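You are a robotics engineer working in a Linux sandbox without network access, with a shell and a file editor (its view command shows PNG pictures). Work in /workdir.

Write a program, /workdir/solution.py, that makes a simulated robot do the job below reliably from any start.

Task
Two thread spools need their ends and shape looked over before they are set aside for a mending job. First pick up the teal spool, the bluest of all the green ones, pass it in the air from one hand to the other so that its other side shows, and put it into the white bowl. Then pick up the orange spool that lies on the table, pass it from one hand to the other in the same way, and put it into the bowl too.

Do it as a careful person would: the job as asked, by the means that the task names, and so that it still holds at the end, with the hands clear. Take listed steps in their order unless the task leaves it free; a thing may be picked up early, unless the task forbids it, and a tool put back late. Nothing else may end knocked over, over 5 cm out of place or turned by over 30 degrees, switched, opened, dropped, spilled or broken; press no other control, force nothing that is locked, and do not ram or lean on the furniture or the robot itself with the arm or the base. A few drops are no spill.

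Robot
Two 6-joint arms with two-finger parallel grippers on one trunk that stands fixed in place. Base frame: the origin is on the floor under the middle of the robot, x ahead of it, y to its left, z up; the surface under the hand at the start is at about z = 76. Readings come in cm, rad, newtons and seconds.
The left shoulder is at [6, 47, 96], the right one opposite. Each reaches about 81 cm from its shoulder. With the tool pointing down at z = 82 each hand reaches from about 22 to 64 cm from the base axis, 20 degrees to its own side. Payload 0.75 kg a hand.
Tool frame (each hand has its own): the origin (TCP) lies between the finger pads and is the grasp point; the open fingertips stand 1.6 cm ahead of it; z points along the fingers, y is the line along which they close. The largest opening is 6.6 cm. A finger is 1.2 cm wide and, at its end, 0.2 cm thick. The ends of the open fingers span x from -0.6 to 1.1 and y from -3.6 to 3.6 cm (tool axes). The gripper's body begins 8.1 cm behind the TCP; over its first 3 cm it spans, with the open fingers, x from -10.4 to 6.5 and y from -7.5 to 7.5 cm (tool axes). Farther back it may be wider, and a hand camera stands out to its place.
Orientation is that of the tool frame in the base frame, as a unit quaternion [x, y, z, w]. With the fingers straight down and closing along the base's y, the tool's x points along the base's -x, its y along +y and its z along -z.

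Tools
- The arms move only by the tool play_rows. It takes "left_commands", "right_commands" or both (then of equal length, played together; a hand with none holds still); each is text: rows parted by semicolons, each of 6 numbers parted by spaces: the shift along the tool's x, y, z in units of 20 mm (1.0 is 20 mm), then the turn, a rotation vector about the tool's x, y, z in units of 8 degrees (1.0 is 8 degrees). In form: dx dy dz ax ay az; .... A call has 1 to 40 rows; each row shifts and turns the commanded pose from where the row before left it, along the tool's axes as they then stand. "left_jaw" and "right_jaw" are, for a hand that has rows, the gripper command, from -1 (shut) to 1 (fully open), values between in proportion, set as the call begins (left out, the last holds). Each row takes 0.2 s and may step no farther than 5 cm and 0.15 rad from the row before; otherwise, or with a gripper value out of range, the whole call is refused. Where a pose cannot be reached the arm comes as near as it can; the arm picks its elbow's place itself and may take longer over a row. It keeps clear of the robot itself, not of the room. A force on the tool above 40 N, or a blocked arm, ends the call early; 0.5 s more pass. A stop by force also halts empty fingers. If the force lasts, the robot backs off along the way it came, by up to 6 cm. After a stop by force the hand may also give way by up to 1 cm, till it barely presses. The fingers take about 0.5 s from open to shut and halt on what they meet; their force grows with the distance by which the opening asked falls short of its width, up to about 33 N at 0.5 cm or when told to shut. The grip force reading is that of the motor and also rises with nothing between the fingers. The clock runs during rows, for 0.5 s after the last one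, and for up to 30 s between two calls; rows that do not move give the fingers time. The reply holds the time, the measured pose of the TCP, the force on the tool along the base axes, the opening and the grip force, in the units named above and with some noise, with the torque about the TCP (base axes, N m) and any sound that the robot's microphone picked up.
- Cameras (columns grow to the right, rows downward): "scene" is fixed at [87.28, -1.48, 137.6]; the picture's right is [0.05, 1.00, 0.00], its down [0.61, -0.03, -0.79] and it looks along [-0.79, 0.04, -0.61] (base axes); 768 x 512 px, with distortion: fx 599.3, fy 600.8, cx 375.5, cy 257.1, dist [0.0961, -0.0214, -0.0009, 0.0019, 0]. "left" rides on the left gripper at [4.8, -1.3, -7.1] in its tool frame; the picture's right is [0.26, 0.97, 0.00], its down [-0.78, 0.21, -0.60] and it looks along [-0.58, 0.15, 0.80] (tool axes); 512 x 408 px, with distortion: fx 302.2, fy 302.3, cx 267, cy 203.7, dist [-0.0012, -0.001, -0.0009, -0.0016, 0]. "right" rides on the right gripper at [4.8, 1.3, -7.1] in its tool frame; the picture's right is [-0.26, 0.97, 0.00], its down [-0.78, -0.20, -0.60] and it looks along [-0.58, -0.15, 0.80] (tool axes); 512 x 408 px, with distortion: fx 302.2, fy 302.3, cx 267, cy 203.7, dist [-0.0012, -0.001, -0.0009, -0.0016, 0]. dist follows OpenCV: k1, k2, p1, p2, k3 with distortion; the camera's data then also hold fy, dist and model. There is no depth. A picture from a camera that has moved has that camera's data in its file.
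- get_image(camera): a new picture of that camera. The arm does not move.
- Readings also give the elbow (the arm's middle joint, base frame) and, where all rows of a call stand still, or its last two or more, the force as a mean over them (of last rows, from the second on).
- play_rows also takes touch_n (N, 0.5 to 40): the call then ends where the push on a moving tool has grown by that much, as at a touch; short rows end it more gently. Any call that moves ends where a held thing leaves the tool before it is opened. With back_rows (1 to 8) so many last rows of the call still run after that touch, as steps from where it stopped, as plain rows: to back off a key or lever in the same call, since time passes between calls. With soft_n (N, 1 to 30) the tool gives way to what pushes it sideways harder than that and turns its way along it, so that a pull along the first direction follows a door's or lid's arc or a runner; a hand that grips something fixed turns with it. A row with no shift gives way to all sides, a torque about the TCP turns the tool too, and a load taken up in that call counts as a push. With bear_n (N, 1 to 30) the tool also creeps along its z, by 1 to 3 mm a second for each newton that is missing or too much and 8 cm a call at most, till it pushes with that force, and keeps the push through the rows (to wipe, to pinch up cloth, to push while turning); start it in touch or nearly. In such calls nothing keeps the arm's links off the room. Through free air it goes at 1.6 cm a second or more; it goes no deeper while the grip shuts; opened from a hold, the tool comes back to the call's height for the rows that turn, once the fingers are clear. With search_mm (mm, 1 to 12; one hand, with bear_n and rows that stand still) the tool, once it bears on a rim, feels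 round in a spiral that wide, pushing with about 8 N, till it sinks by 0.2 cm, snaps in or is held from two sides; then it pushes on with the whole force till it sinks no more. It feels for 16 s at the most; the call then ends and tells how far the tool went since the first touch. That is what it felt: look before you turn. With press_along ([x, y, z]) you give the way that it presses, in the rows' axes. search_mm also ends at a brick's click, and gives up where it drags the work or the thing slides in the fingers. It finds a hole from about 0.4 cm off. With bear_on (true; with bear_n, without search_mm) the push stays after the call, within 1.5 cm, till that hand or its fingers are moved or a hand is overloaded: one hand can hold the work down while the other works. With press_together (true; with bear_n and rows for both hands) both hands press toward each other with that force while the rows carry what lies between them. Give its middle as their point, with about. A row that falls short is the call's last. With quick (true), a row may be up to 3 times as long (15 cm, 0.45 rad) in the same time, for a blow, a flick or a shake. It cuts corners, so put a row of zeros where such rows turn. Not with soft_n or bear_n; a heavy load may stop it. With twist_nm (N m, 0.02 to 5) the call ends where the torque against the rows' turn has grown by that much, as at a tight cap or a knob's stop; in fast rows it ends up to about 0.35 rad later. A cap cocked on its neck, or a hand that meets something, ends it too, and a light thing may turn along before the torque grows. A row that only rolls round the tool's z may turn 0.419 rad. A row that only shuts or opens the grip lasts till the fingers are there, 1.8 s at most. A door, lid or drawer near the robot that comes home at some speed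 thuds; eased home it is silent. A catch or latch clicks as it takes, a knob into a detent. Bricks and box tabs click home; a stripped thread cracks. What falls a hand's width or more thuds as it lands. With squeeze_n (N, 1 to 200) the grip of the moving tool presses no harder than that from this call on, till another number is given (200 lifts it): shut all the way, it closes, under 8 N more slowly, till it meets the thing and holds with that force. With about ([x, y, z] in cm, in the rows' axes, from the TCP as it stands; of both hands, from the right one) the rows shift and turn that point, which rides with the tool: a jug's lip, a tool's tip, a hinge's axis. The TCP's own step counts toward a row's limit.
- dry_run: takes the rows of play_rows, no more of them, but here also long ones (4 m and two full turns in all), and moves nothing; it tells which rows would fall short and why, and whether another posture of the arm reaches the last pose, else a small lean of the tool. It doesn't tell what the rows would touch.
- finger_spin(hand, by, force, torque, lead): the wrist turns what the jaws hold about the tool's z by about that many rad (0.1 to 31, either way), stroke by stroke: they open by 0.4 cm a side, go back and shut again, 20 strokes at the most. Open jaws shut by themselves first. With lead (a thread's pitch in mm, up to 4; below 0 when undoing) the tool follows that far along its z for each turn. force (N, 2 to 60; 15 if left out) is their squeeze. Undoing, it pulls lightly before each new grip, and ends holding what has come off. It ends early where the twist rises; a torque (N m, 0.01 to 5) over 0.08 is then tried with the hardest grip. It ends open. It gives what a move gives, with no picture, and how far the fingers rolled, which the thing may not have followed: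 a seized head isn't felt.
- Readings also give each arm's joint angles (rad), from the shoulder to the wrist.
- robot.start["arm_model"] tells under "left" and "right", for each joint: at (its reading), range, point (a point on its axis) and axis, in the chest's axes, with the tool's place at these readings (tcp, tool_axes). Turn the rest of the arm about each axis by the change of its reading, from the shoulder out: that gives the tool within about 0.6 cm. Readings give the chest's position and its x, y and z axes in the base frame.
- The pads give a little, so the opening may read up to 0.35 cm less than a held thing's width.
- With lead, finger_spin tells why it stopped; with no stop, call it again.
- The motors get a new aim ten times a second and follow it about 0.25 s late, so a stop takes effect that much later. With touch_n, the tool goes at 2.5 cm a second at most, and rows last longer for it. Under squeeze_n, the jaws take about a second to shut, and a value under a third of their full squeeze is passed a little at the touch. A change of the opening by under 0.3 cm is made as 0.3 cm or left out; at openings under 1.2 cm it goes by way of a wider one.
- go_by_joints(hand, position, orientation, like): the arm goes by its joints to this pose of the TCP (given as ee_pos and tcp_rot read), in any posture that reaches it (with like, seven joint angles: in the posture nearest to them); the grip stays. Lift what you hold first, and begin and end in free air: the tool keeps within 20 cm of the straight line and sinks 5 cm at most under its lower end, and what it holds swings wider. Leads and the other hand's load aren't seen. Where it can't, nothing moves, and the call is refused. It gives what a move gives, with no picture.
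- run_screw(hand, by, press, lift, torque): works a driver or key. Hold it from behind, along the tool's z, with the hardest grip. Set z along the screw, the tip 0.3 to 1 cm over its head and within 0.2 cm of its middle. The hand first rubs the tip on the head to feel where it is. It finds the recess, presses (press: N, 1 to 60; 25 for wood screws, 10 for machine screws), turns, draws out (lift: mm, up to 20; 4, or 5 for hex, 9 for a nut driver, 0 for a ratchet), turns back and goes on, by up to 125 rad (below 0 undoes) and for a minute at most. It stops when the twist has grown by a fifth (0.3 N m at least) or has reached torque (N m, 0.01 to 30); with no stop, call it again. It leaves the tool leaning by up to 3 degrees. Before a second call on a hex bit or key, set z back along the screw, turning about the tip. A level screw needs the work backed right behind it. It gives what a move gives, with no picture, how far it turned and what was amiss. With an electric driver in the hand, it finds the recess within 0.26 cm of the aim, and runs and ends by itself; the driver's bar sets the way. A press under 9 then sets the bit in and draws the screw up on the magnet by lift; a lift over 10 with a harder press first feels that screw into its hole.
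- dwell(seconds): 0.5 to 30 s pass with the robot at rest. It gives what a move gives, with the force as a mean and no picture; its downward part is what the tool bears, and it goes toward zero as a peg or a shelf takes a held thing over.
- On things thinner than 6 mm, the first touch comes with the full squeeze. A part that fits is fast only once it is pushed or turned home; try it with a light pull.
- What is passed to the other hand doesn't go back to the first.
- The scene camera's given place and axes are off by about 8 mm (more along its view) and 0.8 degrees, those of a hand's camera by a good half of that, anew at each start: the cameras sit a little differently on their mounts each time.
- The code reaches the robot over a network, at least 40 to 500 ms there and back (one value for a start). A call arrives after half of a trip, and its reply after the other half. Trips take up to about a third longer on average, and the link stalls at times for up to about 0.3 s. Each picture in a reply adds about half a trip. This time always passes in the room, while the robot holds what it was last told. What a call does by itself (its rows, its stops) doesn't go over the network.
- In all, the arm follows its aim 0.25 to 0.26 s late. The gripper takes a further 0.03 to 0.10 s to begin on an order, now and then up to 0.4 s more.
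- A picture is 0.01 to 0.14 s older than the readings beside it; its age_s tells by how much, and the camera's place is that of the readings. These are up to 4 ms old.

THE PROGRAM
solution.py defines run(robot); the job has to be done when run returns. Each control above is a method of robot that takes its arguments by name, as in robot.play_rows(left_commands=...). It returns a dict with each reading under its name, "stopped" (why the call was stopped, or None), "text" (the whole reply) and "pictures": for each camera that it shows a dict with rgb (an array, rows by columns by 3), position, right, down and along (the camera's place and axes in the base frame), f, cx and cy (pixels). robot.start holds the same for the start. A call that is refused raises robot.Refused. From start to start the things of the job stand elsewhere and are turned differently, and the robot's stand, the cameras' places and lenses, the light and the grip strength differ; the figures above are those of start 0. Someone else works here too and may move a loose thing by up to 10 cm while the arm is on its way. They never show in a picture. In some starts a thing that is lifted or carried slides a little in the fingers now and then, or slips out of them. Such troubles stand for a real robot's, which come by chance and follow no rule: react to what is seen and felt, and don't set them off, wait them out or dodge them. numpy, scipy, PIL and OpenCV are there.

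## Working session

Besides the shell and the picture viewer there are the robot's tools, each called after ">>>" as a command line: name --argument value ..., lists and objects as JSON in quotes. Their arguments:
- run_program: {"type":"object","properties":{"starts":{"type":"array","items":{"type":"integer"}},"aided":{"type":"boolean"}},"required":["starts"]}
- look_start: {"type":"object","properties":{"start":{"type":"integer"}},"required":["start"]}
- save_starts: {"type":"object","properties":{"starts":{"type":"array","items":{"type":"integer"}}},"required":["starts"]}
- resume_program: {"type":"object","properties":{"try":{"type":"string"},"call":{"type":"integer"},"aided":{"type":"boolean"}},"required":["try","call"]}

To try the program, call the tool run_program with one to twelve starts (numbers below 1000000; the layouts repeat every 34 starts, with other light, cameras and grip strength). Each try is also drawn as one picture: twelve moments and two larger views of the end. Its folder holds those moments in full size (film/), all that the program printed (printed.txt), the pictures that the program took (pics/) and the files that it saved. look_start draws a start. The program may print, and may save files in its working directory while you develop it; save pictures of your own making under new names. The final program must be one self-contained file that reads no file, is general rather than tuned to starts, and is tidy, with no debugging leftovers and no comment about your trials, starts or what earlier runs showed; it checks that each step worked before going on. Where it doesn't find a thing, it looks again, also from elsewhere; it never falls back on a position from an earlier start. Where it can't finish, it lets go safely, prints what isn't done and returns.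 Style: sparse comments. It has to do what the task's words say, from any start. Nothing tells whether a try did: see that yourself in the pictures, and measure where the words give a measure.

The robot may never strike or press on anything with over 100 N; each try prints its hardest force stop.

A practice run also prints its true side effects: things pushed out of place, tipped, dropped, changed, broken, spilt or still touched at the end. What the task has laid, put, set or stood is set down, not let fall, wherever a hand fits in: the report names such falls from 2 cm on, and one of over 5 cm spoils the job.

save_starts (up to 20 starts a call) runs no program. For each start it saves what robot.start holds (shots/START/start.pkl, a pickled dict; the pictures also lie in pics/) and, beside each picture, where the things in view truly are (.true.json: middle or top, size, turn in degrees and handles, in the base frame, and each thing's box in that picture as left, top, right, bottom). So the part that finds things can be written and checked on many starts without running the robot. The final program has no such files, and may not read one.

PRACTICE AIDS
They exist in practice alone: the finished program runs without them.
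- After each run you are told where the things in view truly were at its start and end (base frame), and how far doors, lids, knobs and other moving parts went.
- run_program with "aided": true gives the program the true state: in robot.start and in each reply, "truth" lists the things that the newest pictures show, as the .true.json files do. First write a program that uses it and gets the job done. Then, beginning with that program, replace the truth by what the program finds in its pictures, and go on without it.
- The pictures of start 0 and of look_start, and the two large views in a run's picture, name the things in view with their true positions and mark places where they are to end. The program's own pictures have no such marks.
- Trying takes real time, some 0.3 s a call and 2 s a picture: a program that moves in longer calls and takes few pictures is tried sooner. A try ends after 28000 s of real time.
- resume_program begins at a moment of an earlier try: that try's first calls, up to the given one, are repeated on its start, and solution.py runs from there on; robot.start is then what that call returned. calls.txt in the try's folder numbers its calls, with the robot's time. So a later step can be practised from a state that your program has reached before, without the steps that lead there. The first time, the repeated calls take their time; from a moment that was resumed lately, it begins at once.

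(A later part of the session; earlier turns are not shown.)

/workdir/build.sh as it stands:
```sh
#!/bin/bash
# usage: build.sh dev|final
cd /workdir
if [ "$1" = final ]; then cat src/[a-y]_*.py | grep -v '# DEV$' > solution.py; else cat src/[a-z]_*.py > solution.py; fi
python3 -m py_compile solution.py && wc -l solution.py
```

```bash
cd /workdir; cat src/c_bowl.py src/d_hand.py src/e_plan.py
```

```text
def edge_field(rgb, usable):
    """Thin edges of light and tint, as complex numbers that hold twice their direction."""
    light = rgb.mean(2) + 5
    field = 0
    for channel in (np.log(light), 2.5 * (rgb[..., 1] + 5 - light) / light):
        channel = cv2.GaussianBlur(channel, (0, 0), 1.2)
        field = field + (cv2.Sobel(channel, -1, 0, 1) / 8 + 1j * cv2.Sobel(channel, -1, 1, 0) / 8) ** 2
    power = np.abs(field).astype(np.float32)
    rows, columns = np.indices(power.shape, dtype=np.float32)
    step = np.exp(0.5j * np.angle(field)).astype(np.complex64)
    for side in (-1, 1):
        usable = usable & (power >= cv2.remap(power, columns + side * step.imag, rows + side * step.real,
                                              cv2.INTER_LINEAR))
    return field / (power + 0.004 ** 2) * usable


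def find_bowl(view, around, reach, size_spread, least_score):
    """The middle of the bowl's rim within reach of a place, or None."""
    around = np.r_[around[:2], RIM_Z]
    distance = np.linalg.norm(view.position - around)
    cell = max(0.06, distance / view.focal)
    ticks = np.arange(-reach - 1.2 * BOWL_RADIUS, reach + 1.2 * BOWL_RADIUS, cell)
    ground = around + np.stack([*np.meshgrid(ticks, ticks, indexing="ij"), np.zeros((len(ticks),) * 2)], -1)
    pixels = view.project(ground).astype(np.float32)
    flatten = lambda image: cv2.remap(image, pixels[..., 0], pixels[..., 1], cv2.INTER_LINEAR)
    bright = np.percentile(view.value, 90)
    pale = (flatten(view.value) > 0.3 * bright) & (flatten(view.saturation) < 0.3) & view.shows(pixels)
    usable = cv2.erode(pale.astype(np.uint8), np.ones((5, 5), np.uint8)) > 0
    edges = edge_field(flatten(cv2.GaussianBlur(view.rgb, (0, 0), 0.6)), usable)

    count = int(1.2 * BOWL_RADIUS / cell)
    span = np.arange(-count, count + 1) * cell
    spoke = span[:, None] + 1j * span
    gather = lambda image, kernel: cv2.filter2D(image.astype(np.float32), -1, kernel.astype(np.float32),
                                                borderType=cv2.BORDER_CONSTANT)
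    ring = lambda radius: np.exp(-0.5 * ((np.abs(spoke) - radius) / cell) ** 2) * cell / (2 * np.pi * radius)
    near = np.hypot(*np.meshgrid(ticks, ticks)) < reach
    best = (0, None, 1, 0)
    for scale in 1 + size_spread * np.linspace(-1, 1, 1 + 2 * int(size_spread * BOWL_RADIUS / cell + 0.5)):
        lip = ring(scale * BOWL_RADIUS) + 0.5 * ring(scale * (BOWL_RADIUS - BOWL_LIP))
        kernel = lip * np.exp(2j * np.angle(spoke))
        score = (gather(edges.real, kernel.real) + gather(edges.imag, kernel.imag)) * near
        spot = np.unravel_index(score.argmax(), score.shape)
        if score[spot] > best[0]:
            best = (score[spot], spot, scale, gather(usable, lip / lip.sum())[spot])
    score, spot, scale, share = best
    note('bowl score %.2f share %.2f scale %.2f' % (score, share or 0, scale or 0))  # DEV
    if score < least_score or score < 0.55 * share:
        return None
    return view.position + (ground[spot] - view.position) / scale


def bearing(view, spool):
    """Where a nearby spool shows in the picture, in rad from its corner."""
    blob = max((blob for blob, _ in colour_blobs(view, spool, 12)), key=np.sum, default=None)
    return np.full(2, np.nan) if blob is None else np.argwhere(blob).mean(0) / view.focal


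def shows_in_bowl(view, spool, bowl):
    """Whether the spool is seen through the bowl's opening."""
    for blob, _ in colour_blobs(view, spool, np.linalg.norm(view.position - bowl) + BOWL_HEIGHT):
        spots = view.on_level(np.argwhere(blob)[:, ::-1], bowl[2])
        if np.mean(np.linalg.norm(spots - bowl, axis=1) < BOWL_RADIUS) > 0.8:
            return True
    return False


# ---------------------------------------------------------------- moving

def legs(knots):
    """Split a joint path so that a stretched arm first rises and then sinks.

    Were its shoulder and elbow to turn against each other, their friction would read as a push and stop it.
    """
    stretched = np.flatnonzero(knots[:, 2] < STRETCHED_ELBOW)
    if not len(stretched):
        return [knots]
    first, last = max(stretched[0] - 1, 0), min(stretched[-1] + 1, len(knots) - 1)
    change = (knots[last] - knots[first])[1:3]
    if change.min() > 0.003 or change.max() < -0.003:
        return [knots]
    lift = np.abs(change) / 2 + 0.003
    top = (knots[first] + knots[last]) / 2 + [0, -lift[0], -lift[1], 0, lift.sum(), 0]
    return [np.vstack([knots[:first + 1], top]), np.vstack([top, knots[last:]])]


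class Hand:
    """An arm with its gripper and camera.

    The soft joints stop short of their command, so each is told to go farther by its slack.
    """

    def __init__(self, robot, side, readings):
        self.robot, self.side, self.readings = robot, side, readings
        self.outward = 1 if side == "left" else -1
        model = robot.start["arm_model"][side]
        chest, chest_axes = np.array(robot.start["chest position"]), np.array(robot.start["chest axes"])
        self.real = np.linalg.norm(model["axis"], axis=1) > 0.5
        self.zero, self.limits = np.array(model["at"])[self.real], np.array(model["range"])[self.real]
        self.pivots = chest + np.array(model["point"])[self.real] @ chest_axes
        self.hinges = np.array([unit(axis @ chest_axes) for axis in np.array(model["axis"])[self.real]])
        self.tool = (chest + model["tcp"] @ chest_axes,
                     Rotation.from_matrix((model["tool_axes"] @ chest_axes).T).as_matrix())
        self.slack = np.array(JOINT_SLACK)
        self.command, self.aim = self.pose, self.joints
        self.shut = False

        picture = robot.start["pictures"][side]
        self.white = white_point(picture["rgb"])
        position, axes = camera_pose(picture)
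        self.mount = self.to_tool(position), self.pose[1].T @ axes
        self.calibrated = False
        self.calibrate(picture)

    @property
    def pose(self):
        return (np.array(self.readings[f"{self.side}_ee_pos"]),
                Rotation.from_quat(self.readings[f"{self.side}_tcp_rot"]).as_matrix())

    @property
    def joints(self):
        return np.array(self.readings[f"{self.side}_joint angles"])[self.real]

    @property
    def opening(self):
        return self.readings[f"{self.side}_opening"]

    def to_tool(self, point):
        position, axes = self.pose
        return (point - position) @ axes

    def holds(self, spool):
        return self.shut and -0.9 < self.opening - 2 * spool.radius < 0.5

    def calibrate(self, picture):
        mount = fit_mount(View(picture, self.white, self.mount), self.opening / 2)
        if mount is not None:
            self.mount, self.calibrated = mount, True

    def look(self):
        picture = self.robot.get_image(camera=self.side)["pictures"][self.side]
        if not self.calibrated and not self.shut:
            self.calibrate(picture)
        position, axes = self.pose
        return View(picture, self.white, (position + axes @ self.mount[0], axes @ self.mount[1]))

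    def forward(self, joints):
        """The tool's position and axes at these joint angles, and the Jacobian."""
        rotation, shift, hinges, pivots = np.eye(3), np.zeros(3), [], []
        for hinge, pivot, step in zip(self.hinges, self.pivots, turn(self.hinges * (joints - self.zero)[:, None])):
            hinges.append(rotation @ hinge)
            pivots.append(rotation @ pivot + shift)
            rotation = rotation @ step
            shift = pivots[-1] - rotation @ pivot
        position = rotation @ self.tool[0] + shift
        return position, rotation @ self.tool[1], np.hstack([np.cross(hinges, position - pivots) / 20, hinges]).T

    def solve(self, pose, joints):
        """Joint angles near the given ones that reach the pose, or None."""
        for _ in range(40):
            position, axes, jacobian = self.forward(joints)
            error = np.r_[(pose[0] - position) / 20, axes @ turn_between(axes, pose[1])]
            if np.linalg.norm(error) < 3e-4:
                return joints
            step = jacobian.T @ np.linalg.solve(jacobian @ jacobian.T + 1e-3 * np.eye(6), error)
            joints = np.clip(joints + step * min(1, 0.4 / np.abs(step).max()),
                             np.maximum(self.limits[:, 0] + 0.05, [-9, -9, MIN_ELBOW, -9, -9, -9]),
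                             self.limits[:, 1] - 0.05)
        return None

    def posture(self, pose):
        """Joint angles for a pose with the elbow up, or None."""
        sideways = abs(pose[1][2, 2]) < 0.4
        for roll in (0.0, 2.2, -2.2):
            joints = self.solve(pose, np.array([0.7, 0.7, 1.4, 2.0 if sideways else 0.0, 1.2, roll]))
            if joints is not None and joints[4] > 0.25:
                return joints
        return None

    def strain(self, positions, axes):
        """A cost for how far the arm has to stretch to reach these poses."""
        stretch = np.linalg.norm(positions - WRIST_TO_TCP * axes[:, 2] - self.pivots[1], axis=-1)
        return 0.04 * np.maximum(stretch - EASY_REACH, 0) ** 2 + 10 * np.maximum(stretch - REACH, 0)

    def play(self, aims, **options):
        """Send joint aims as rows."""
        rows = []
        for aim in aims:
            position, axes, _ = self.forward(aim)
            count = int(max(np.linalg.norm(position - self.command[0]) / 4.5,
                            np.linalg.norm(turn_between(self.command[1], axes)) / 0.135)) + 1
            for joints in np.linspace(self.aim, aim, count + 1)[1:]:
                position, axes, _ = self.forward(joints)
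                row = np.r_[(position - self.command[0]) @ self.command[1] / 2,
                            np.degrees(turn_between(self.command[1], axes)) / 8]
                rows.append(" ".join(f"{value:.5f}" for value in row))
                self.command, self.aim = (position, axes), joints
        for first in range(0, len(rows), 40):
            self.send("; ".join(rows[first:first + 40]), **options)

    def send(self, rows, **options):
        try:
            self.readings.update(self.robot.play_rows(**{f"{self.side}_commands": rows}, **options))
            trouble = self.readings["stopped"]
        except self.robot.Refused as refusal:
            trouble = str(refusal)
        if trouble:
            self.resync()
            raise Failure(f"the {self.side} hand was stopped ({trouble})")

    def resync(self):
        """Make the commanded pose known again after a call that ended early."""
        self.command, self.aim = self.pose, self.joints
        try:
            self.readings.update(self.robot.go_by_joints(
                hand=self.side, position=self.readings[f"{self.side}_ee_pos"],
                orientation=self.readings[f"{self.side}_tcp_rot"], like=self.readings[f"{self.side}_joint angles"]))
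        except self.robot.Refused:
            pass

    def eased(self, knots, pace):
        """Joint angles row by row, about pace cm apart and closer at both ends."""
        poses = [self.forward(joints)[:2] for joints in knots]
        steps = [max(np.linalg.norm(b[0] - a[0]) / pace, np.linalg.norm(turn_between(a[1], b[1])) / 0.12) + 1e-6
                 for a, b in zip(poses, poses[1:])]
        along = np.r_[0, np.cumsum(steps)]
        speed = np.r_[0.3, 0.7, np.ones(int(along[-1])), 0.6, 0.25]
        marks = np.cumsum(speed) / speed.sum() * along[-1]
        return np.column_stack([np.interp(marks, along, column) for column in knots.T])

    def follow(self, knots, pace):
        """Go through joint angles, and learn the slack from where the joints come to rest."""
        path = np.vstack([self.eased(leg, pace) for leg in legs(np.array(knots))])
        way, last, aims = np.zeros(6), knots[0], []
        for joints in path:
            moving = np.abs(joints - last) > 0.002
            way, last = np.where(moving, np.sign(joints - last), way), np.where(moving, joints, last)
            aims.append(np.where(way == 0, self.aim, joints + np.where(way > 0, self.slack[1], self.slack[0])))
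        self.play(aims)

        miss = np.clip(knots[-1] - self.joints, -0.02, 0.02) * (way != 0)
        self.slack += miss * np.where(way == [[-1], [1]], 0.8, 0.4)
        self.slack = np.clip(self.slack, np.array(JOINT_SLACK) - 0.025, np.array(JOINT_SLACK) + 0.025)
        self.slack[1] = np.maximum(self.slack[1], self.slack[0])

    def move(self, pose, pace=1.5):
        """Go to a pose in a straight line."""
        position, axes, _ = self.forward(self.joints)
        swing, knots = turn_between(axes, pose[1]), [self.joints]
        count = 1 + int(np.linalg.norm(pose[0] - position) / 1.5 + np.linalg.norm(swing) / 0.1)
        for share in np.arange(1, count + 1) / count:
            knots.append(self.solve((position + share * (pose[0] - position), axes @ turn(share * swing)), knots[-1]))
            if knots[-1] is None:
                raise Failure(f"the {self.side} hand can't reach there")
        self.follow(knots, pace)

    def travel(self, pose):
        """Go to a pose through free air, in a straight line but turning the way that the joints allow."""
        goal = self.posture(pose)
        if goal is None:
            raise Failure(f"the {self.side} hand can't reach there")
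        line = np.linspace(self.forward(self.joints)[0], pose[0], 20)
        knots = [self.solve((position, self.forward(joints)[1]), joints)
                 for position, joints in zip(line, np.linspace(self.joints, goal, 20))]
        self.follow([joints for joints in knots if joints is not None], 3.5)

    def lower(self, pose):
        """Go down to a pose in short steps; where the hand is borne up before that, stay just above."""
        self.move((pose[0] + 1.5 * UP, pose[1]), 1.0)
        for height in (1.0, 0.5, 0.0):
            self.move((pose[0] + height * UP, pose[1]), 0.6)
            note('lower', height, self.pose[0] - pose[0] - height * UP)  # DEV
            if self.pose[0][2] - pose[0][2] > height + 0.33:
                self.move((self.pose[0] + 0.3 * UP, pose[1]), 0.6)
                return

    def back_off(self, distance, pace=1.5):
        self.move(shifted(self.pose, [0, 0, -distance]), pace)

    def grip(self, opening):
        self.shut = opening == 0
        self.send("0 0 0 0 0 0", **{f"{self.side}_jaw": 2 * min(opening / MAX_OPENING, 1) - 1})


# ---------------------------------------------------------------- planning

def hand_points(opening):
    """Points on the outside of the fingers and of the gripper's body, in the tool frame."""
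    fingers = [(x, side * (opening / 2 + 0.3 + 0.42 * back), 1.6 - back)
               for back in (0, 0.7, 1.4, 2.1, 2.8, 3.5, 4.2, 5, 6, 7.5) for side in (-1, 1)
               for x in (-0.09 - 0.36 * back, 0.87 + 0.21 * back)]
    body = [(x, side * y, z) for side in (-1, 1) for x, y, z in (
        (-10.4, 3.5, -8.1), (-6.5, 3.5, -8.1), (-2.5, 7.5, -8.1), (2.5, 7.5, -8.1), (6.5, 2.5, -7), (6.5, 0, -7))]
    return np.array(fingers + body)


def ground(points, bowl, contents, margin, give=0.0):
    """Height of what lies under each point. The bowl's wall is thickened by margin, and spools are thinned by give."""
    near_robot = points[..., 0] < BASE_PLATE_X
    points = points - bowl
    radius = np.hypot(points[..., 0], points[..., 1])
    height = np.interp(radius + margin, *BOWL_PROFILE) * (radius < BOWL_RADIUS + margin) - BOWL_HEIGHT
    for spool, sight in contents.items():
        local = (points - sight.centre) @ frame(sight.axis * [1, 1, 0], UP)
        along, aside = np.abs(local[..., 0]), np.abs(local[..., 1]) + give
        girth = np.where(along < spool.half, spool.radius, 0.7 * (along < CORE_HALF))
        top = sight.centre[2] + np.sqrt(np.maximum(girth ** 2 - aside ** 2, 0))
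        height = np.where(aside < girth, np.maximum(height, top), height)
    return np.where(near_robot, BASE_PLATE_Z, bowl[2] + height)


def lean(roll, pitch):
    """Turn of the tool in degrees; a positive pitch leans the hand over the end that it holds."""
    return turn(np.radians([0, -pitch, 0])) @ turn(np.radians([roll, 0, 0]))


def grip_pose(sight, approach, grip):
    axes = frame(sight.axis, approach) @ grip.lean
    return sight.centre + grip.offset * sight.axis - axes @ [PAD_X, 0, grip.depth], axes


def plan_pick(hand, spool, sight, bowl, contents):
    """The best way to take a lying spool by one end: (cost, sight with its axis toward that end, grip)."""
    bowl = np.r_[bowl[:2], RIM_Z]
    level = TABLE_Z + spool.radius + BOWL_PROFILE[1][0] * (np.linalg.norm((sight.centre - bowl)[:2]) < BOWL_RADIUS)
    options = []
    for way, pitch, roll, room in itertools.product((1, -1), range(-30, 50, 5), range(-20, 25, 5), (2.4, 1.2)):
        turned = sight._replace(axis=way * sight.axis)
        grip = Grip(lean(roll, pitch), 1.4, 1.9 - spool.radius, 2 * spool.radius + room)
        position, axes = grip_pose(turned, -UP, grip)
        strain = hand.strain(position + np.array([0 * UP, LIFT * UP, axes @ HOVER]), axes).max()
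        if strain > 3:
            continue
        body = position + hand_points(grip.opening) @ axes.T + (level - sight.centre[2]) * UP
        overlap = np.max(ground(body, bowl, contents, 0.5) + 0.15 - body[:, 2])
        rise = np.clip(overlap, 0, 0.5)
        cost = (strain + max(pitch, -2 * pitch) / 25 + abs(roll) / 15 + 2 * rise + 3 * np.clip(overlap - rise, 0, 3)
                + 0.5 * (room < 2) + 0.2 * np.linalg.norm(turn_between(hand.pose[1], axes)))
        options.append((cost, turned, grip._replace(depth=grip.depth + rise)))
    for cost, turned, grip in sorted(options, key=lambda option: option[0]):
        if hand.posture(grip_pose(turned, -UP, grip)) is not None:
            return cost, turned, grip
    return np.inf, None, None


def plan_meeting(giver, held, place):
    """The giver's pose at the hand-over, the spool's axis toward its free end, and the taker's way in.

    Both arms share the spool's slant in the fingers; a steep one is taken up by pointing them downward.
    """
    slant = np.arcsin(-held.axis[2])
    setting = turn([0, np.pi / 2 * (slant > 0.95), 0]) @ turn(-giver.outward * (slant + np.radians(TAKER_LEAN)) / 2 * UP)
    axis, approach = setting[:, 0], giver.outward * setting[:, 1]
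    axes = frame(-axis, -approach) @ frame(held.axis, UP).T
    return (place - axes @ held.centre, axes), axis, approach


def plan_release(hand, spool, held, bowl, contents, axes=None):
    """The tool's pose that brings the held spool lowest in the bowl with the fingers free to open."""
    angles = np.linspace(0, 2 * np.pi, 12, endpoint=False)
    ring = np.column_stack([np.cos(angles), np.sin(angles)]) @ across(held.axis)
    fingers = hand_points(2 * spool.radius + RELEASE_GAP) - held.centre
    points = np.vstack([fingers] + [0.6 * ring[::3] + end * CORE_HALF * held.axis for end in (-1, 1)]
                       + [spool.radius * ring + along * held.axis
                          for along in np.linspace(-1, 1, 5) * (spool.half - SPOOL_EDGE / 2)])
    # The held spool may nudge the other one aside, but the fingers have to stay clear of it.
    give = np.where(np.arange(len(points)) < len(fingers), -0.1, SPOOL_GIVE)
    if axes is None:
        step, attitudes = 0.4, [turn(np.radians([0, 0, yaw])) @ DOWNWARD @ lean(roll, pitch) for yaw, roll, pitch in
                                itertools.product(range(0, 360, 15), range(-24, 25, 8), range(-20, 31, 10))]
    else:
        step, attitudes = 0.15, [axes]
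    ticks = np.arange(-3.6, 3.7, step)
    spots = bowl + np.array([(x, y, 0) for x in ticks for y in ticks if np.hypot(x, y) < 3.7])
    options = []
    for axes in attitudes:
        aside = unit(np.cross(UP, axes @ held.axis))
        if contents:
            # Side by side, a second spool can't come to rest on top of the first.
            askew = max(abs(aside @ sight.axis) for sight in contents.values())
            placing = 6 * askew ** 2 + 0.15 * np.abs((spots - bowl) @ np.cross(aside, UP))
        else:
            askew = 0
            wanted = bowl + 1.1 * aside * np.sign(aside[1] * hand.outward)
            placing = 0.6 * np.linalg.norm(spots - wanted, axis=1) + 0.5 * (1 - abs(aside[1]))
        if askew > 0.5 and len(attitudes) > 1:
            continue
        body = points @ axes.T
        heights = np.max(ground(spots[:, None] + body, bowl, contents, 0.3, give) - body[:, 2], axis=1)
        positions = np.column_stack([spots[:, :2], heights + RELEASE_HEIGHT]) - axes @ held.centre
        cost = (heights + placing + 0.8 * np.arccos(np.clip(-axes[2, 2], -1, 1)) + 0.2 * axes[0, 0]
                + np.maximum(hand.strain(positions + 6 * UP, axes), hand.strain(bowl + axes @ OVERLOOK, axes)))
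        options.append((cost.min(), (positions[cost.argmin()], axes)))
    for cost, pose in sorted(options, key=lambda option: option[0])[:40]:
        places = (pose[0], np.r_[pose[0][:2], bowl[2] + 4], bowl + pose[1] @ OVERLOOK)
        if all(hand.posture((place, pose[1])) is not None for place in places):
            return pose
    raise Failure(f"the {hand.side} hand can't reach into the bowl")
```

```bash
cd /workdir; cat src/f_job.py src/z_dev.py
```

```text
# ---------------------------------------------------------------- the job

def on_table(point):
    return 20 < point[0] < 72 and abs(point[1]) < 45


def close_in(hand, sight, find, aim, stations):
    """Bring the open fingers round a spool, looking at each station till the hand stands right."""
    for shift, tolerance in stations:
        for attempt in range(5):
            hand.move(shifted(aim(sight), shift), 1.0)
            seen = find(hand.look(), sight)
            if seen is None:
                raise Failure("it isn't where it was")
            sight = seen._replace(axis=seen.axis * np.sign(seen.axis @ sight.axis))
            miss = hand.to_tool(shifted(aim(sight), shift)[0])
            note('station', shift, 'miss', miss, 'centre', sight.centre, 'axis', sight.axis @ hand.pose[1], 'hue %.0f' % sight.hue)  # DEV
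            if np.all(np.abs(miss) < np.array(tolerance) * (1 + 0.25 * attempt)):
                break
        else:
            raise Failure(f"the {hand.side} hand didn't settle at it")


class Job:
    def __init__(self, robot):
        self.robot = robot
        readings = dict(robot.start)
        self.hands = [Hand(robot, side, readings) for side in ("left", "right")]
        self.white = white_point(robot.start["pictures"]["scene"]["rgb"])
        self.bowl = None
        # The spools in the bowl, placed from the middle of its rim.
        self.contents = {}
        # The hand that the current spool has been passed to, and whether that has set it down in the bowl.
        self.taker = None
        self.laid = False
        self.snags = 0

    def other(self, hand):
        return self.hands[hand is self.hands[0]]

    def park(self, hand):
        place = np.array([31, 36 * hand.outward, 98])
        if np.linalg.norm(hand.pose[0] - place) > 4:
            hand.travel((place, DOWNWARD))

    def scene(self):
        picture = self.robot.get_image(camera="scene")["pictures"]["scene"]
        return View(picture, self.white, camera_pose(picture))

    def views(self):
        """The table from one place after another."""
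        yield self.scene()
        for hand in self.hands:
            self.park(hand)
        yield self.scene()
        for hand in self.hands:
            for x, y, yaw in ((27, 8, 0), (36, 18, -50 * hand.outward)):
                hand.travel((np.array([x, y * hand.outward, 102]), turn(np.radians([0, 0, yaw])) @ DOWNWARD))
                yield hand.look()
            self.park(hand)

    def search_bowl(self):
        for view in self.views():
            bowl = find_bowl(view, [38, 0], 24, 0.08, 0.48)
            if bowl is not None:
                self.bowl = view.on_level(view.project(bowl), RIM_Z)[0]
                note('bowl from afar', self.bowl)  # DEV
                return
        raise Failure("the bowl wasn't found")

    def search(self, spool):
        """Look till the spool is seen; a green one of doubtful hue is compared with all other views."""
        sights = []
        for view in self.views():
            sight = find_lying(view, spool, on_table, np.linalg.norm(view.position - [45, 0, TABLE_Z]))
            note('search', sight)  # DEV
            if sight is not None:
                sights.append(sight._replace(centre=view.on_level(view.project(sight.centre), TABLE_Z + spool.radius)[0]))
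                if spool is not TEAL or sight.hue >= SURE_TEAL_HUE:
                    break
        if not sights:
            raise Failure("it wasn't found")
        return max(sights, key=lambda sight: sight.hue)

    def confirm_hold(self, hand, spool):
        if not hand.holds(spool):
            raise Failure(f"it isn't in the {hand.side} hand")

    def in_hand(self, hand, spool, view=None):
        """The held spool in the hand's tool frame."""
        self.confirm_hold(hand, spool)
        position, axes = hand.pose
        slants = [axes[:, 0], axes @ unit([1, 0, -2])]
        sight = find_held(view or hand.look(), spool, position + axes @ [-0.8, 0, 0.9], slants, 3)
        if sight is None:
            raise Failure(f"it can't be made out in the {hand.side} hand")
        note('in hand', hand.side, hand.to_tool(sight.centre), sight.axis @ axes, hand.opening)  # DEV
        return Sight(hand.to_tool(sight.centre) * [1, 0, 1], unit(sight.axis @ axes * [1, 0, 1]), sight.hue)

    def choose_hand(self, spool, sight):
        """The hand that picks the spool up, with its plan. Once passed, it stays with the taker where that can reach it."""
        for hands in ([self.taker] if self.taker else [], self.hands):
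            plans = []
            for hand in hands:
                cost, turned, grip = plan_pick(hand, spool, sight, self.bowl, self.contents)
                if grip is not None:
                    plans.append((cost + 0.12 * max(self.bowl[1] * hand.outward, 0), hand, turned, grip))
            note('plans', [(p[1].side, round(float(p[0]), 2)) for p in plans])  # DEV
            if plans:
                return min(plans, key=lambda plan: plan[0])[1:]
        raise Failure("it lies out of reach")

    def pick(self, spool, sight):
        hand, sight, grip = self.choose_hand(spool, sight)
        self.laid = False
        if hand is not self.taker:
            self.taker = None
        self.park(self.other(hand))
        hand.grip(MAX_OPENING)
        hand.travel(shifted(grip_pose(sight, -UP, grip), HOVER))

        def find(view, known, leeway=2.5):
            near = lambda point: np.linalg.norm((point - known.centre)[:2]) < leeway
            return find_lying(view, spool, near, np.linalg.norm(view.position - known.centre), known.centre[2])

        seen = find(hand.look(), sight, 6)
        note('hover', hand.side, seen)  # DEV
        if seen is None:
            raise Failure("it isn't where it was")
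        cost, sight, grip = plan_pick(hand, spool, seen, self.bowl + seen.centre - sight.centre, self.contents)
        if grip is None:
            raise Failure("it lies out of reach")
        note('grip', np.degrees(turn_between(np.eye(3), grip.lean)), grip.depth, 'cost %.2f' % cost)  # DEV
        aim = lambda sight: grip_pose(sight, -UP, grip)
        if np.linalg.norm(turn_between(hand.pose[1], aim(sight)[1])) > 0.4:
            hand.travel(shifted(aim(sight), HOVER))
        hand.grip(grip.opening)
        close_in(hand, sight, find, aim, [([0.5, 0, -4.2], [1.2, 0.7, 1.2]), ([0, 0, 0], [0.3, 0.6, 0.3])])
        hand.grip(0)
        self.confirm_hold(hand, spool)
        hand.move((hand.pose[0] + LIFT * UP, hand.pose[1]))
        self.confirm_hold(hand, spool)
        return hand

    def pass_over(self, spool, giver):
        """The hands meet face to face, each at one end of the spool."""
        taker = self.other(giver)
        place = np.array([np.clip(self.bowl[0] + 9, 41, 47), 0, MEETING_Z])
        held = self.in_hand(giver, spool)
        for _ in range(3):
            pose, axis, approach = plan_meeting(giver, held, place)
            giver.travel(pose)
            before, held = held, self.in_hand(giver, spool)
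            if held.axis @ before.axis > 0.97:
                break

        def aim(sight):
            free = (FINGER_EDGES[2, 0] - held.centre) @ held.axis
            grip = Grip(lean(0, TAKER_LEAN), np.clip(2.05 - free, 1.1, 1.8), 0.3, MAX_OPENING)
            return grip_pose(sight, approach, grip)

        def find(view, known, leeway=2.5):
            self.confirm_hold(giver, spool)
            return find_held(view, spool, known.centre, [known.axis], leeway)

        sight = Sight(place, axis, held.hue)
        taker.grip(MAX_OPENING)
        taker.travel(shifted(aim(sight), [3, 0, -12]))
        sight = find(taker.look(), sight, 10)
        note('standoff', sight)  # DEV
        if sight is None:
            raise Failure(f"the {taker.side} hand doesn't see it")
        close_in(taker, sight, find, aim, [([0.6, 0, -4.5], [0.5, 0.8, 1.0]), ([0, 0, 0], [0.3, 0.4, 0.35])])
        taker.grip(0)
        note('both', giver.opening, taker.opening)  # DEV
        self.confirm_hold(taker, spool)
        self.taker = taker
        giver.grip(MAX_OPENING)
        self.confirm_hold(taker, spool)
        giver.back_off(8)

    def spot_bowl(self, view, reach):
        bowl = find_bowl(view, self.bowl, reach, min(1.0 / (view.position[2] - RIM_Z), 0.12), 0.12)
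        note('bowl seen', bowl)  # DEV
        if bowl is None:
            raise Failure("the bowl isn't where it was")
        return bowl

    def see_bowl(self, view, reach):
        """Take the bowl and what lies in it from a hand's view."""
        self.bowl = self.spot_bowl(view, reach)
        for spool, sight in self.contents.items():
            self.contents[spool] = self.in_bowl(view, spool) or sight

    def in_bowl(self, view, spool):
        depth = BOWL_HEIGHT - BOWL_PROFILE[1][0] - spool.radius
        within = lambda point: np.linalg.norm((point - self.bowl)[:2]) < BOWL_RADIUS - 1
        sight = find_lying(view, spool, within, np.linalg.norm(view.position - self.bowl) + depth,
                           self.bowl[2] - depth, 0.7, 0.7)
        note('in bowl', spool.name, sight and (sight.centre - self.bowl, sight.axis, round(sight.hue)))  # DEV
        return sight and sight._replace(centre=np.r_[(sight.centre - self.bowl)[:2], -depth])

    def let_go(self, hand, spool):
        """Open and draw back; what comes along is set down again and taken hold of anew."""
        self.confirm_hold(hand, spool)
        pose = hand.pose
        hand.grip(2 * spool.radius + RELEASE_GAP)
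        self.laid = True
        before = bearing(hand.look(), spool)
        hand.back_off(3.5, 0.6)
        change = np.linalg.norm(bearing(hand.look(), spool) - before)
        note('came free by %.3f' % change, hand.opening)  # DEV
        if change < 0.05:
            self.snags += 1
            hand.move(pose, 0.6)
            hand.grip(0)
            raise Failure("it didn't come free of the fingers")
        hand.back_off(3)
        hand.grip(MAX_OPENING)

    def put(self, spool, hand):
        self.park(self.other(hand))
        plan = partial(plan_release, hand, spool)
        axes = plan(self.in_hand(hand, spool), self.bowl, self.contents)[1]
        hand.travel(shifted((self.bowl, axes), OVERLOOK))
        view = hand.look()
        held = self.in_hand(hand, spool, view)
        self.see_bowl(view, 12)

        position, axes = plan(held, self.bowl, self.contents)
        hand.travel((np.r_[position[:2], self.bowl[2] + 4], axes))
        view = hand.look()
        held = self.in_hand(hand, spool, view)
        self.see_bowl(view, 3)

        position, axes = plan(held, self.bowl, self.contents, axes)
        note('release at', position + axes @ held.centre - self.bowl, 'x', axes[:, 0], 'z', axes[:, 2])  # DEV
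        hand.move((np.r_[position[:2], self.bowl[2] + 3.5], axes), 1.0)
        hand.lower((position + 0.6 * self.snags * UP, axes))
        self.spot_bowl(hand.look(), 2)
        self.let_go(hand, spool)
        released = Sight(position + axes @ held.centre - self.bowl, axes @ held.axis, held.hue)

        hand.move(shifted((self.bowl, axes), OVERLOOK))
        view = hand.look()
        self.see_bowl(view, 4)
        if not shows_in_bowl(view, spool, self.bowl):
            raise Failure("it isn't seen in the bowl")
        self.contents[spool] = self.in_bowl(view, spool) or released

    def holder(self, spool):
        return next((hand for hand in [self.taker, *self.hands] if hand and hand.holds(spool)), None)

    def regroup(self, spool):
        """After a step that failed: free the hands from the table, the bowl and each other."""
        holder = self.holder(spool)
        for hand in sorted(self.hands, key=lambda hand: hand is holder):
            position, axes = hand.pose
            low = position[2] < TABLE_Z + 10
            if hand is not holder:
                if hand.shut and hand.opening > 0.3:
                    hand.grip(2 * spool.radius + 1)
                if low or (axes[2, 2] > -0.7 and abs(position[1]) < 8):
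                    hand.back_off(8)
            elif low:
                hand.move((position + 8 * UP, axes))

    def bring(self, spool):
        """Pick, pass and put one spool, taking up again where a step fails."""
        self.taker, self.laid, self.snags = None, False, 0
        for attempt in range(ATTEMPTS):
            try:
                if attempt:
                    self.regroup(spool)
                self.search_bowl()
                holder = self.holder(spool)
                if holder is None:
                    sight = self.search(spool)
                    if self.laid and np.linalg.norm((sight.centre - self.bowl)[:2]) < BOWL_RADIUS:
                        self.contents[spool] = sight._replace(centre=sight.centre - self.bowl)
                        return True
                    holder = self.pick(spool, sight)
                if self.taker is None:
                    self.pass_over(spool, holder)
                self.put(spool, self.taker)
                return True
            except Failure as failure:
                print(f"{spool.name}: {failure}")
        return False

    def set_aside(self, spool):
        """Lay a spool that is still held on the table, to the hand's side of the bowl."""
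        self.regroup(spool)
        hand = self.holder(spool)
        if hand is not None:
            self.park(self.other(hand))
            place = np.array([36, hand.outward * max(22, hand.outward * self.bowl[1] + 14), TABLE_Z + spool.radius])
            hand.travel((place + 12 * UP, DOWNWARD))
            hand.move((place + UP, DOWNWARD), 1.0)
            hand.grip(MAX_OPENING)
            hand.back_off(10)


def run(robot):
    job = Job(robot)
    left_to_do = list(itertools.dropwhile(job.bring, (TEAL, ORANGE)))
    for spool in left_to_do:
        print(f"Not done: the {spool.name} hasn't been passed over and put into the bowl.")
    endings = [partial(job.set_aside, spool) for spool in left_to_do[:1]] + [partial(job.park, hand) for hand in job.hands]
    for ending in endings:
        try:
            ending()
        except Failure as failure:
            print(f"While clearing the hands: {failure}")


# ---- development only
import pickle, time
np.set_printoptions(precision=2, suppress=True, linewidth=200)
_state = {"log": [], "calls": 0, "file": None, "t": 0}


def note(*a):
    f = _state["file"]
    if f:
        print("[%d t=%.0f]" % (_state["calls"], _state["t"]), *a, file=f, flush=True)


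def snap(hand):
    hand.look()


class _Spy:
    def __init__(self, robot):
        self._r = robot
        self.start, self.Refused = robot.start, robot.Refused

    def __getattr__(self, name):
        f = getattr(self._r, name)

        def call(**kw):
            r = f(**kw)
            _state["calls"] += 1
            _state["t"] = r.get("time_s", _state["t"])
            _state["log"].append(dict(r, _call=name, _args=kw))
            if r.get("stopped"):
                note("STOP", r["stopped"])
            for line in r["text"].split("\n"):
                if "sound" in line or "heard" in line:
                    note("SOUND", line)
            if "truth" in r and name == "get_image":
                note("   truth", kw["camera"], [(t["name"][:6], t["centre"]) for t in r["truth"] if t["name"] in ("thread spool", "damping bowl")])
            return r
        return call


_run = run
_print = print


def print(*a, **k):
    _print(*a, **k)
    if "file" not in k:
        note("PRINT", *a)


def run(robot):
    _state["file"] = open("notes.txt", "w")
    _state["log"].append(robot.start)
    try:
        _run(_Spy(robot))
    finally:
        note("END")
        pickle.dump(_state["log"], open("log.pkl", "wb"))
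```

```bash
cd /workdir; ./build.sh dev
```

```text
1113 solution.py
```

>>> run_program --starts '[2,8,9,10,18,26]' --aided true

```text
start 2: the program ran to its end; ended at 200 s after 105 calls; force stops 0; side effects: none; picture: runs/012_start2/film.png
truly, at the start (base frame, cm): thread spool middle [44.6, -13.4, 77.8], turned -60.0 degrees; damping bowl middle [29.3, -4.1, 78.6], turned -169.0 degrees; thread spool middle [44.5, 0.5, 77.4], turned -60.0 degrees; moss green thread spool middle [56.8, 12.8, 77.5], turned 34.0 degrees; forest green thread spool middle [59.6, 14.5, 77.5], turned 33.0 degrees; lint roller middle [61.9, 24.6, 78.5], turned 1.0 degrees; forest green thread spool middle [60.1, 4.4, 77.5], turned 33.0 degrees; button middle [54.7, -26.2, 76.6], turned -90.0 degrees; forest green thread spool middle [62.8, 5.8, 77.5], turned 33.0 degrees; button middle [55.8, -28.9, 76.6], turned -40.0 degrees; taped bottle green thread spool middle [60.9, -3.4, 77.7], turned 34.0 degrees; button tray middle [57.0, -30.0, 76.9], turned -87.0 degrees; button middle [58.9, -26.6, 76.6], turned 60.0 degrees; button middle [54.9, -33.7, 76.6], turned 10.0 degrees; taped forest green thread spool middle [65.4, 7.6, 77.6], turned 33.0 degrees; felt patch middle [57.1, 33.5, 76.1], turned -85.0 degrees
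truly, at the end (base frame, cm): thread spool middle [30.4, -3.6, 78.5], turned -142.0 degrees; damping bowl middle [29.6, -4.0, 78.6], turned -172.0 degrees; thread spool middle [27.2, -4.7, 78.8], turned -150.0 degrees; button middle [54.9, -33.7, 76.6], turned 10.0 degrees; tailors chalk middle [55.2, -41.9, 76.3], turned -70.0 degrees; button middle [54.7, -26.2, 76.6], turned -90.0 degrees; button middle [55.8, -28.9, 76.6], turned -40.0 degrees; felt patch middle [57.1, 33.5, 76.1], turned -85.0 degrees; button tray middle [57.0, -30.0, 76.9], turned -87.0 degrees; button middle [57.4, -31.2, 76.6], turned 110.0 degrees; button middle [59.2, -33.8, 76.6], turned 160.0 degrees; lint roller middle [61.9, 24.6, 78.5], turned 1.0 degrees; button middle [58.9, -26.6, 76.6], turned 60.0 degrees; moss green thread spool middle [56.8, 12.8, 77.5], turned 34.0 degrees; forest green thread spool middle [59.6, 14.5, 77.5], turned 33.0 degrees; tape dispenser middle [67.0, -43.0, 78.7], turned -8.0 degrees
truly, parts that move: stitch pattern dial turns from -60 (shut) to 60 (open) degrees: -60 at the start, -60 to -60 on the way, -60 at the end; power switch slides from 0 (shut) to 22 (open) mm: 0 at the start, 0 to 0 on the way, 0 at the end; lint roller drum turns from 0 (shut) to 360 (open) degrees: 0 at the start, 0 to 0 on the way, 0 at the end; stitch length dial turns from -60 (shut) to 60 (open) degrees: -20 at the start, -20 to -20 on the way, -20 at the end

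start 8: the program ran to its end; ended at 168 s after 101 calls; force stops 0; side effects: none; picture: runs/012_start8/film.png
truly, at the start (base frame, cm): thread spool middle [44.6, -8.4, 77.8], turned -60.0 degrees; damping bowl middle [29.7, 9.1, 78.6], turned 101.0 degrees; thread spool middle [44.5, 5.5, 77.4], turned -60.0 degrees; moss green thread spool middle [56.8, 17.8, 77.5], turned 34.0 degrees; button middle [54.7, -21.2, 76.6], turned -90.0 degrees; forest green thread spool middle [59.6, 19.5, 77.5], turned 33.0 degrees; button middle [55.8, -23.9, 76.6], turned -40.0 degrees; forest green thread spool middle [60.1, 9.4, 77.5], turned 33.0 degrees; button middle [58.9, -21.6, 76.6], turned 60.0 degrees; button tray middle [57.0, -25.0, 76.9], turned -87.0 degrees; taped bottle green thread spool middle [60.9, 1.6, 77.7], turned 34.0 degrees; button middle [54.9, -28.7, 76.6], turned 10.0 degrees; lint roller middle [61.9, 29.6, 78.5], turned 1.0 degrees; button middle [57.4, -26.2, 76.6], turned 110.0 degrees; forest green thread spool middle [62.8, 10.8, 77.5], turned 33.0 degrees; leaf green thread spool middle [64.0, -3.1, 77.7], turned 33.0 degrees
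truly, at the end (base frame, cm): thread spool middle [29.2, 10.0, 78.5], turned -57.0 degrees; damping bowl middle [29.7, 9.1, 78.6], turned 101.0 degrees; thread spool middle [31.1, 7.1, 78.8], turned -49.0 degrees; tailors chalk middle [55.2, -36.9, 76.3], turned -70.0 degrees; button middle [54.9, -28.7, 76.6], turned 10.0 degrees; felt patch middle [57.0, 38.5, 76.1], turned -85.0 degrees; lint roller middle [61.9, 29.6, 78.5], turned 1.0 degrees; button middle [55.8, -23.9, 76.6], turned -40.0 degrees; button middle [57.4, -26.2, 76.6], turned 110.0 degrees; button tray middle [57.0, -25.0, 76.9], turned -87.0 degrees; button middle [59.2, -28.8, 76.6], turned 160.0 degrees; moss green thread spool middle [56.8, 17.8, 77.5], turned 34.0 degrees; forest green thread spool middle [59.6, 19.5, 77.5], turned 33.0 degrees; tape dispenser middle [67.0, -38.0, 78.7], turned -8.0 degrees; lint roller drum middle [67.8, 29.7, 78.5], turned to 0.0 degrees (shut 0.0, open 360.0); sticky tape roll middle [69.2, -38.3, 80.5], turned -8.0 degrees
truly, parts that move: stitch length dial turns from -60 (shut) to 60 (open) degrees: -20 at the start, -20 to -20 on the way, -20 at the end; power switch slides from 0 (shut) to 22 (open) mm: 0 at the start, 0 to 0 on the way, 0 at the end; lint roller drum turns from 0 (shut) to 360 (open) degrees: 0 at the start, 0 to 0 on the way, 0 at the end; stitch pattern dial turns from -60 (shut) to 60 (open) degrees: -60 at the start, -60 to -60 on the way, -60 at the end; handwheel turns from 0 (shut) to 360 (open) degrees: -0 at the start, -0 to -0 on the way, -0 at the end

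start 9: the program ran to its end; ended at 355 s after 236 calls; force stops 0; side effects: button tipped; button tipped; button tipped; button tipped; button was pushed out of place; button tray was pushed out of place; picture: runs/012_start9/film.png
truly, at the start (base frame, cm): thread spool middle [44.6, -8.4, 77.8], turned -60.0 degrees; damping bowl middle [30.5, 5.9, 78.6], turned 156.0 degrees; thread spool middle [44.5, 5.5, 77.4], turned -60.0 degrees; moss green thread spool middle [56.8, 17.8, 77.5], turned 34.0 degrees; forest green thread spool middle [60.1, 9.4, 77.5], turned 33.0 degrees; forest green thread spool middle [59.6, 19.5, 77.5], turned 33.0 degrees; taped bottle green thread spool middle [60.9, 1.6, 77.7], turned 34.0 degrees; forest green thread spool middle [62.8, 10.8, 77.5], turned 33.0 degrees; lint roller middle [61.9, 29.6, 78.5], turned 1.0 degrees; taped bottle green thread spool middle [63.6, 3.6, 77.7], turned 34.0 degrees; taped forest green thread spool middle [65.4, 12.6, 77.6], turned 33.0 degrees; taped jade green thread spool middle [66.4, 5.6, 77.7], turned 34.0 degrees; leaf green thread spool middle [64.0, -3.1, 77.7], turned 33.0 degrees; taped jade green thread spool middle [68.0, 14.2, 77.5], turned 33.0 degrees; taped leaf green thread spool middle [69.7, 7.0, 77.7], turned 34.0 degrees; felt patch middle [57.0, 38.5, 76.1], turned -85.0 degrees
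truly, at the end (base frame, cm): thread spool middle [30.8, 6.6, 78.5], turned 93.0 degrees; damping bowl middle [30.5, 6.0, 78.6], turned 156.0 degrees; thread spool middle [31.0, 3.4, 78.9], turned 54.0 degrees; button middle [28.6, -19.4, 77.5], turned -83.0 degrees; button tray middle [28.3, -19.2, 76.9], turned -90.0 degrees; button middle [46.3, -17.9, 76.2], turned -75.0 degrees; tailors chalk middle [55.2, -36.9, 76.3], turned -70.0 degrees; felt patch middle [57.0, 38.5, 76.1], turned -85.0 degrees; lint roller middle [61.9, 29.6, 78.5], turned 1.0 degrees; moss green thread spool middle [56.8, 17.8, 77.5], turned 34.0 degrees; forest green thread spool middle [59.6, 19.5, 77.5], turned 33.0 degrees; button middle [38.3, -2.7, 76.2], turned -37.0 degrees; tape dispenser middle [67.0, -38.0, 78.7], turned -8.0 degrees; button middle [31.0, 0.7, 76.4], turned -91.0 degrees; button middle [38.0, 1.4, 76.2], turned -76.0 degrees; button middle [32.9, 0.0, 76.2], turned -9.0 degrees
truly, parts that move: stitch pattern dial turns from -60 (shut) to 60 (open) degrees: -60 at the start, -60 to -60 on the way, -60 at the end; power switch slides from 0 (shut) to 22 (open) mm: 0 at the start, 0 to 0 on the way, 0 at the end; lint roller drum turns from 0 (shut) to 360 (open) degrees: 0 at the start, 0 to 0 on the way, 0 at the end
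teal spool: it isn't where it was
teal spool: the right hand didn't settle at it
teal spool: the right hand didn't settle at it
teal spool: the right hand didn't settle at it
teal spool: the right hand didn't settle at it
orange spool: it isn't in the right hand

start 10: the program ran to its end; ended at 172 s after 93 calls; force stops 0; side effects: none; picture: runs/012_start10/film.png
truly, at the start (base frame, cm): thread spool middle [44.6, -13.4, 77.8], turned -60.0 degrees; damping bowl middle [30.3, 0.9, 78.6], turned 103.0 degrees; thread spool middle [44.5, 0.5, 77.4], turned -60.0 degrees; moss green thread spool middle [56.8, 12.8, 77.5], turned 34.0 degrees; forest green thread spool middle [59.6, 14.5, 77.5], turned 33.0 degrees; lint roller middle [61.9, 24.6, 78.5], turned 1.0 degrees; forest green thread spool middle [60.1, 4.4, 77.5], turned 33.0 degrees; forest green thread spool middle [62.8, 5.8, 77.5], turned 33.0 degrees; taped bottle green thread spool middle [60.9, -3.4, 77.7], turned 34.0 degrees; taped forest green thread spool middle [65.4, 7.6, 77.6], turned 33.0 degrees; felt patch middle [57.1, 33.5, 76.1], turned -85.0 degrees; taped bottle green thread spool middle [63.6, -1.4, 77.7], turned 34.0 degrees; taped jade green thread spool middle [68.0, 9.2, 77.5], turned 33.0 degrees; taped jade green thread spool middle [66.4, 0.6, 77.7], turned 34.0 degrees; lint roller drum middle [67.8, 24.7, 78.5], turned to 0.0 degrees (shut 0.0, open 360.0); leaf green thread spool middle [64.0, -8.1, 77.7], turned 33.0 degrees
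truly, at the end (base frame, cm): thread spool middle [30.5, 2.1, 78.5], turned -96.0 degrees; damping bowl middle [30.3, 1.0, 78.6], turned 102.0 degrees; thread spool middle [29.2, -0.9, 79.4], turned -124.0 degrees; button middle [54.9, -33.7, 76.6], turned 10.0 degrees; tailors chalk middle [55.2, -41.9, 76.3], turned -70.0 degrees; button middle [54.7, -26.2, 76.6], turned -90.0 degrees; button middle [55.8, -28.9, 76.6], turned -40.0 degrees; felt patch middle [57.1, 33.5, 76.1], turned -85.0 degrees; button tray middle [57.0, -30.0, 76.9], turned -87.0 degrees; button middle [57.4, -31.2, 76.6], turned 110.0 degrees; button middle [59.2, -33.8, 76.6], turned 160.0 degrees; lint roller middle [61.9, 24.6, 78.5], turned 1.0 degrees; button middle [58.9, -26.6, 76.6], turned 60.0 degrees; moss green thread spool middle [56.8, 12.8, 77.5], turned 34.0 degrees; tape dispenser middle [67.0, -43.0, 78.7], turned -8.0 degrees; forest green thread spool middle [59.6, 14.5, 77.5], turned 33.0 degrees
truly, parts that move: lint roller drum turns from 0 (shut) to 360 (open) degrees: 0 at the start, 0 to 0 on the way, 0 at the end; power switch slides from 0 (shut) to 22 (open) mm: 0 at the start, 0 to 0 on the way, 0 at the end; handwheel turns from 0 (shut) to 360 (open) degrees: -0 at the start, -0 to -0 on the way, -0 at the end; stitch length dial turns from -60 (shut) to 60 (open) degrees: -20 at the start, -20 to -20 on the way, -20 at the end

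start 18: the program ran to its end; ended at 175 s after 96 calls; force stops 0; side effects: none; picture: runs/012_start18/film.png
truly, at the start (base frame, cm): thread spool middle [44.6, -18.4, 77.8], turned -60.0 degrees; damping bowl middle [32.3, -7.1, 78.6], turned -19.0 degrees; thread spool middle [44.5, -4.5, 77.4], turned -60.0 degrees; moss green thread spool middle [56.8, 7.8, 77.5], turned 34.0 degrees; forest green thread spool middle [59.6, 9.5, 77.5], turned 33.0 degrees; forest green thread spool middle [60.1, -0.6, 77.5], turned 33.0 degrees; lint roller middle [61.9, 19.6, 78.5], turned 1.0 degrees; forest green thread spool middle [62.8, 0.8, 77.5], turned 33.0 degrees; taped bottle green thread spool middle [60.9, -8.4, 77.7], turned 34.0 degrees; taped forest green thread spool middle [65.4, 2.6, 77.6], turned 33.0 degrees; taped bottle green thread spool middle [63.6, -6.4, 77.7], turned 34.0 degrees; felt patch middle [57.1, 28.5, 76.1], turned -85.0 degrees; taped jade green thread spool middle [66.4, -4.4, 77.7], turned 34.0 degrees; taped jade green thread spool middle [68.0, 4.2, 77.5], turned 33.0 degrees; leaf green thread spool middle [64.0, -13.1, 77.7], turned 33.0 degrees; lint roller drum middle [67.8, 19.7, 78.5], turned to 0.0 degrees (shut 0.0, open 360.0)
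truly, at the end (base frame, cm): thread spool middle [32.1, -8.1, 78.5], turned -107.0 degrees; damping bowl middle [32.3, -7.1, 78.6], turned -18.0 degrees; thread spool middle [33.6, -5.2, 78.7], turned 75.0 degrees; button middle [54.9, -38.7, 76.6], turned 10.0 degrees; button middle [54.7, -31.2, 76.6], turned -90.0 degrees; button middle [55.8, -33.9, 76.6], turned -40.0 degrees; tailors chalk middle [55.2, -46.9, 76.3], turned -70.0 degrees; button tray middle [57.0, -35.0, 76.9], turned -87.0 degrees; button middle [57.4, -36.2, 76.6], turned 110.0 degrees; felt patch middle [57.1, 28.5, 76.1], turned -85.0 degrees; button middle [59.2, -38.8, 76.6], turned 160.0 degrees; button middle [58.9, -31.6, 76.6], turned 60.0 degrees; lint roller middle [61.9, 19.6, 78.5], turned 1.0 degrees; tape dispenser middle [67.0, -48.0, 78.7], turned -8.0 degrees; sticky tape roll middle [69.2, -48.3, 80.5], turned -8.0 degrees; snap fastener middle [69.1, -34.3, 76.6], turned -90.0 degrees
truly, parts that move: lint roller drum turns from 0 (shut) to 360 (open) degrees: 0 at the start, 0 to 0 on the way, 0 at the end; power switch slides from 0 (shut) to 22 (open) mm: 0 at the start, 0 to 0 on the way, 0 at the end; handwheel turns from 0 (shut) to 360 (open) degrees: -0 at the start, -0 to -0 on the way, -0 at the end; accessory drawer slides from 0 (shut) to 65 (open) mm: 0 at the start, 0 to 0 on the way, 0 at the end

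start 26: the program ran to its end; ended at 233 s after 109 calls; force stops 0; side effects: none; picture: runs/012_start26/film.png
truly, at the start (base frame, cm): thread spool middle [49.6, -3.4, 77.8], turned -60.0 degrees; damping bowl middle [36.6, 9.5, 78.6], turned 63.0 degrees; thread spool middle [49.5, 10.5, 77.4], turned -60.0 degrees; moss green thread spool middle [61.8, 22.8, 77.5], turned 34.0 degrees; forest green thread spool middle [64.6, 24.5, 77.5], turned 33.0 degrees; lint roller middle [66.9, 34.6, 78.5], turned 1.0 degrees; forest green thread spool middle [65.1, 14.4, 77.5], turned 33.0 degrees; forest green thread spool middle [67.8, 15.8, 77.5], turned 33.0 degrees; button middle [59.7, -16.2, 76.6], turned -90.0 degrees; taped bottle green thread spool middle [65.9, 6.6, 77.7], turned 34.0 degrees; felt patch middle [62.0, 43.5, 76.1], turned -85.0 degrees
truly, at the end (base frame, cm): thread spool middle [36.9, 11.1, 78.5], turned -90.0 degrees; damping bowl middle [36.5, 10.5, 78.6], turned 60.0 degrees; thread spool middle [37.5, 8.0, 79.1], turned -70.0 degrees; tailors chalk middle [60.2, -31.9, 76.3], turned -70.0 degrees; button middle [59.9, -23.7, 76.6], turned 10.0 degrees; lint roller middle [66.9, 34.6, 78.5], turned 1.0 degrees; button tray middle [62.0, -20.0, 76.9], turned -87.0 degrees; button middle [64.2, -23.8, 76.6], turned 160.0 degrees; pressing mat middle [60.0, -62.0, 76.6], turned -89.0 degrees; linen square middle [60.4, -62.3, 77.3], its own corners [[47.0, -50.2, 77.3], [47.9, -73.9, 77.4], [72.1, -73.6, 77.3], [71.4, -49.9, 77.4]], 100% lying open
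truly, parts that move: press ram slides from 0 (shut) to 39 (open) mm: -0 at the start, -0 to -0 on the way, -0 at the end
teal spool: it isn't where it was
```

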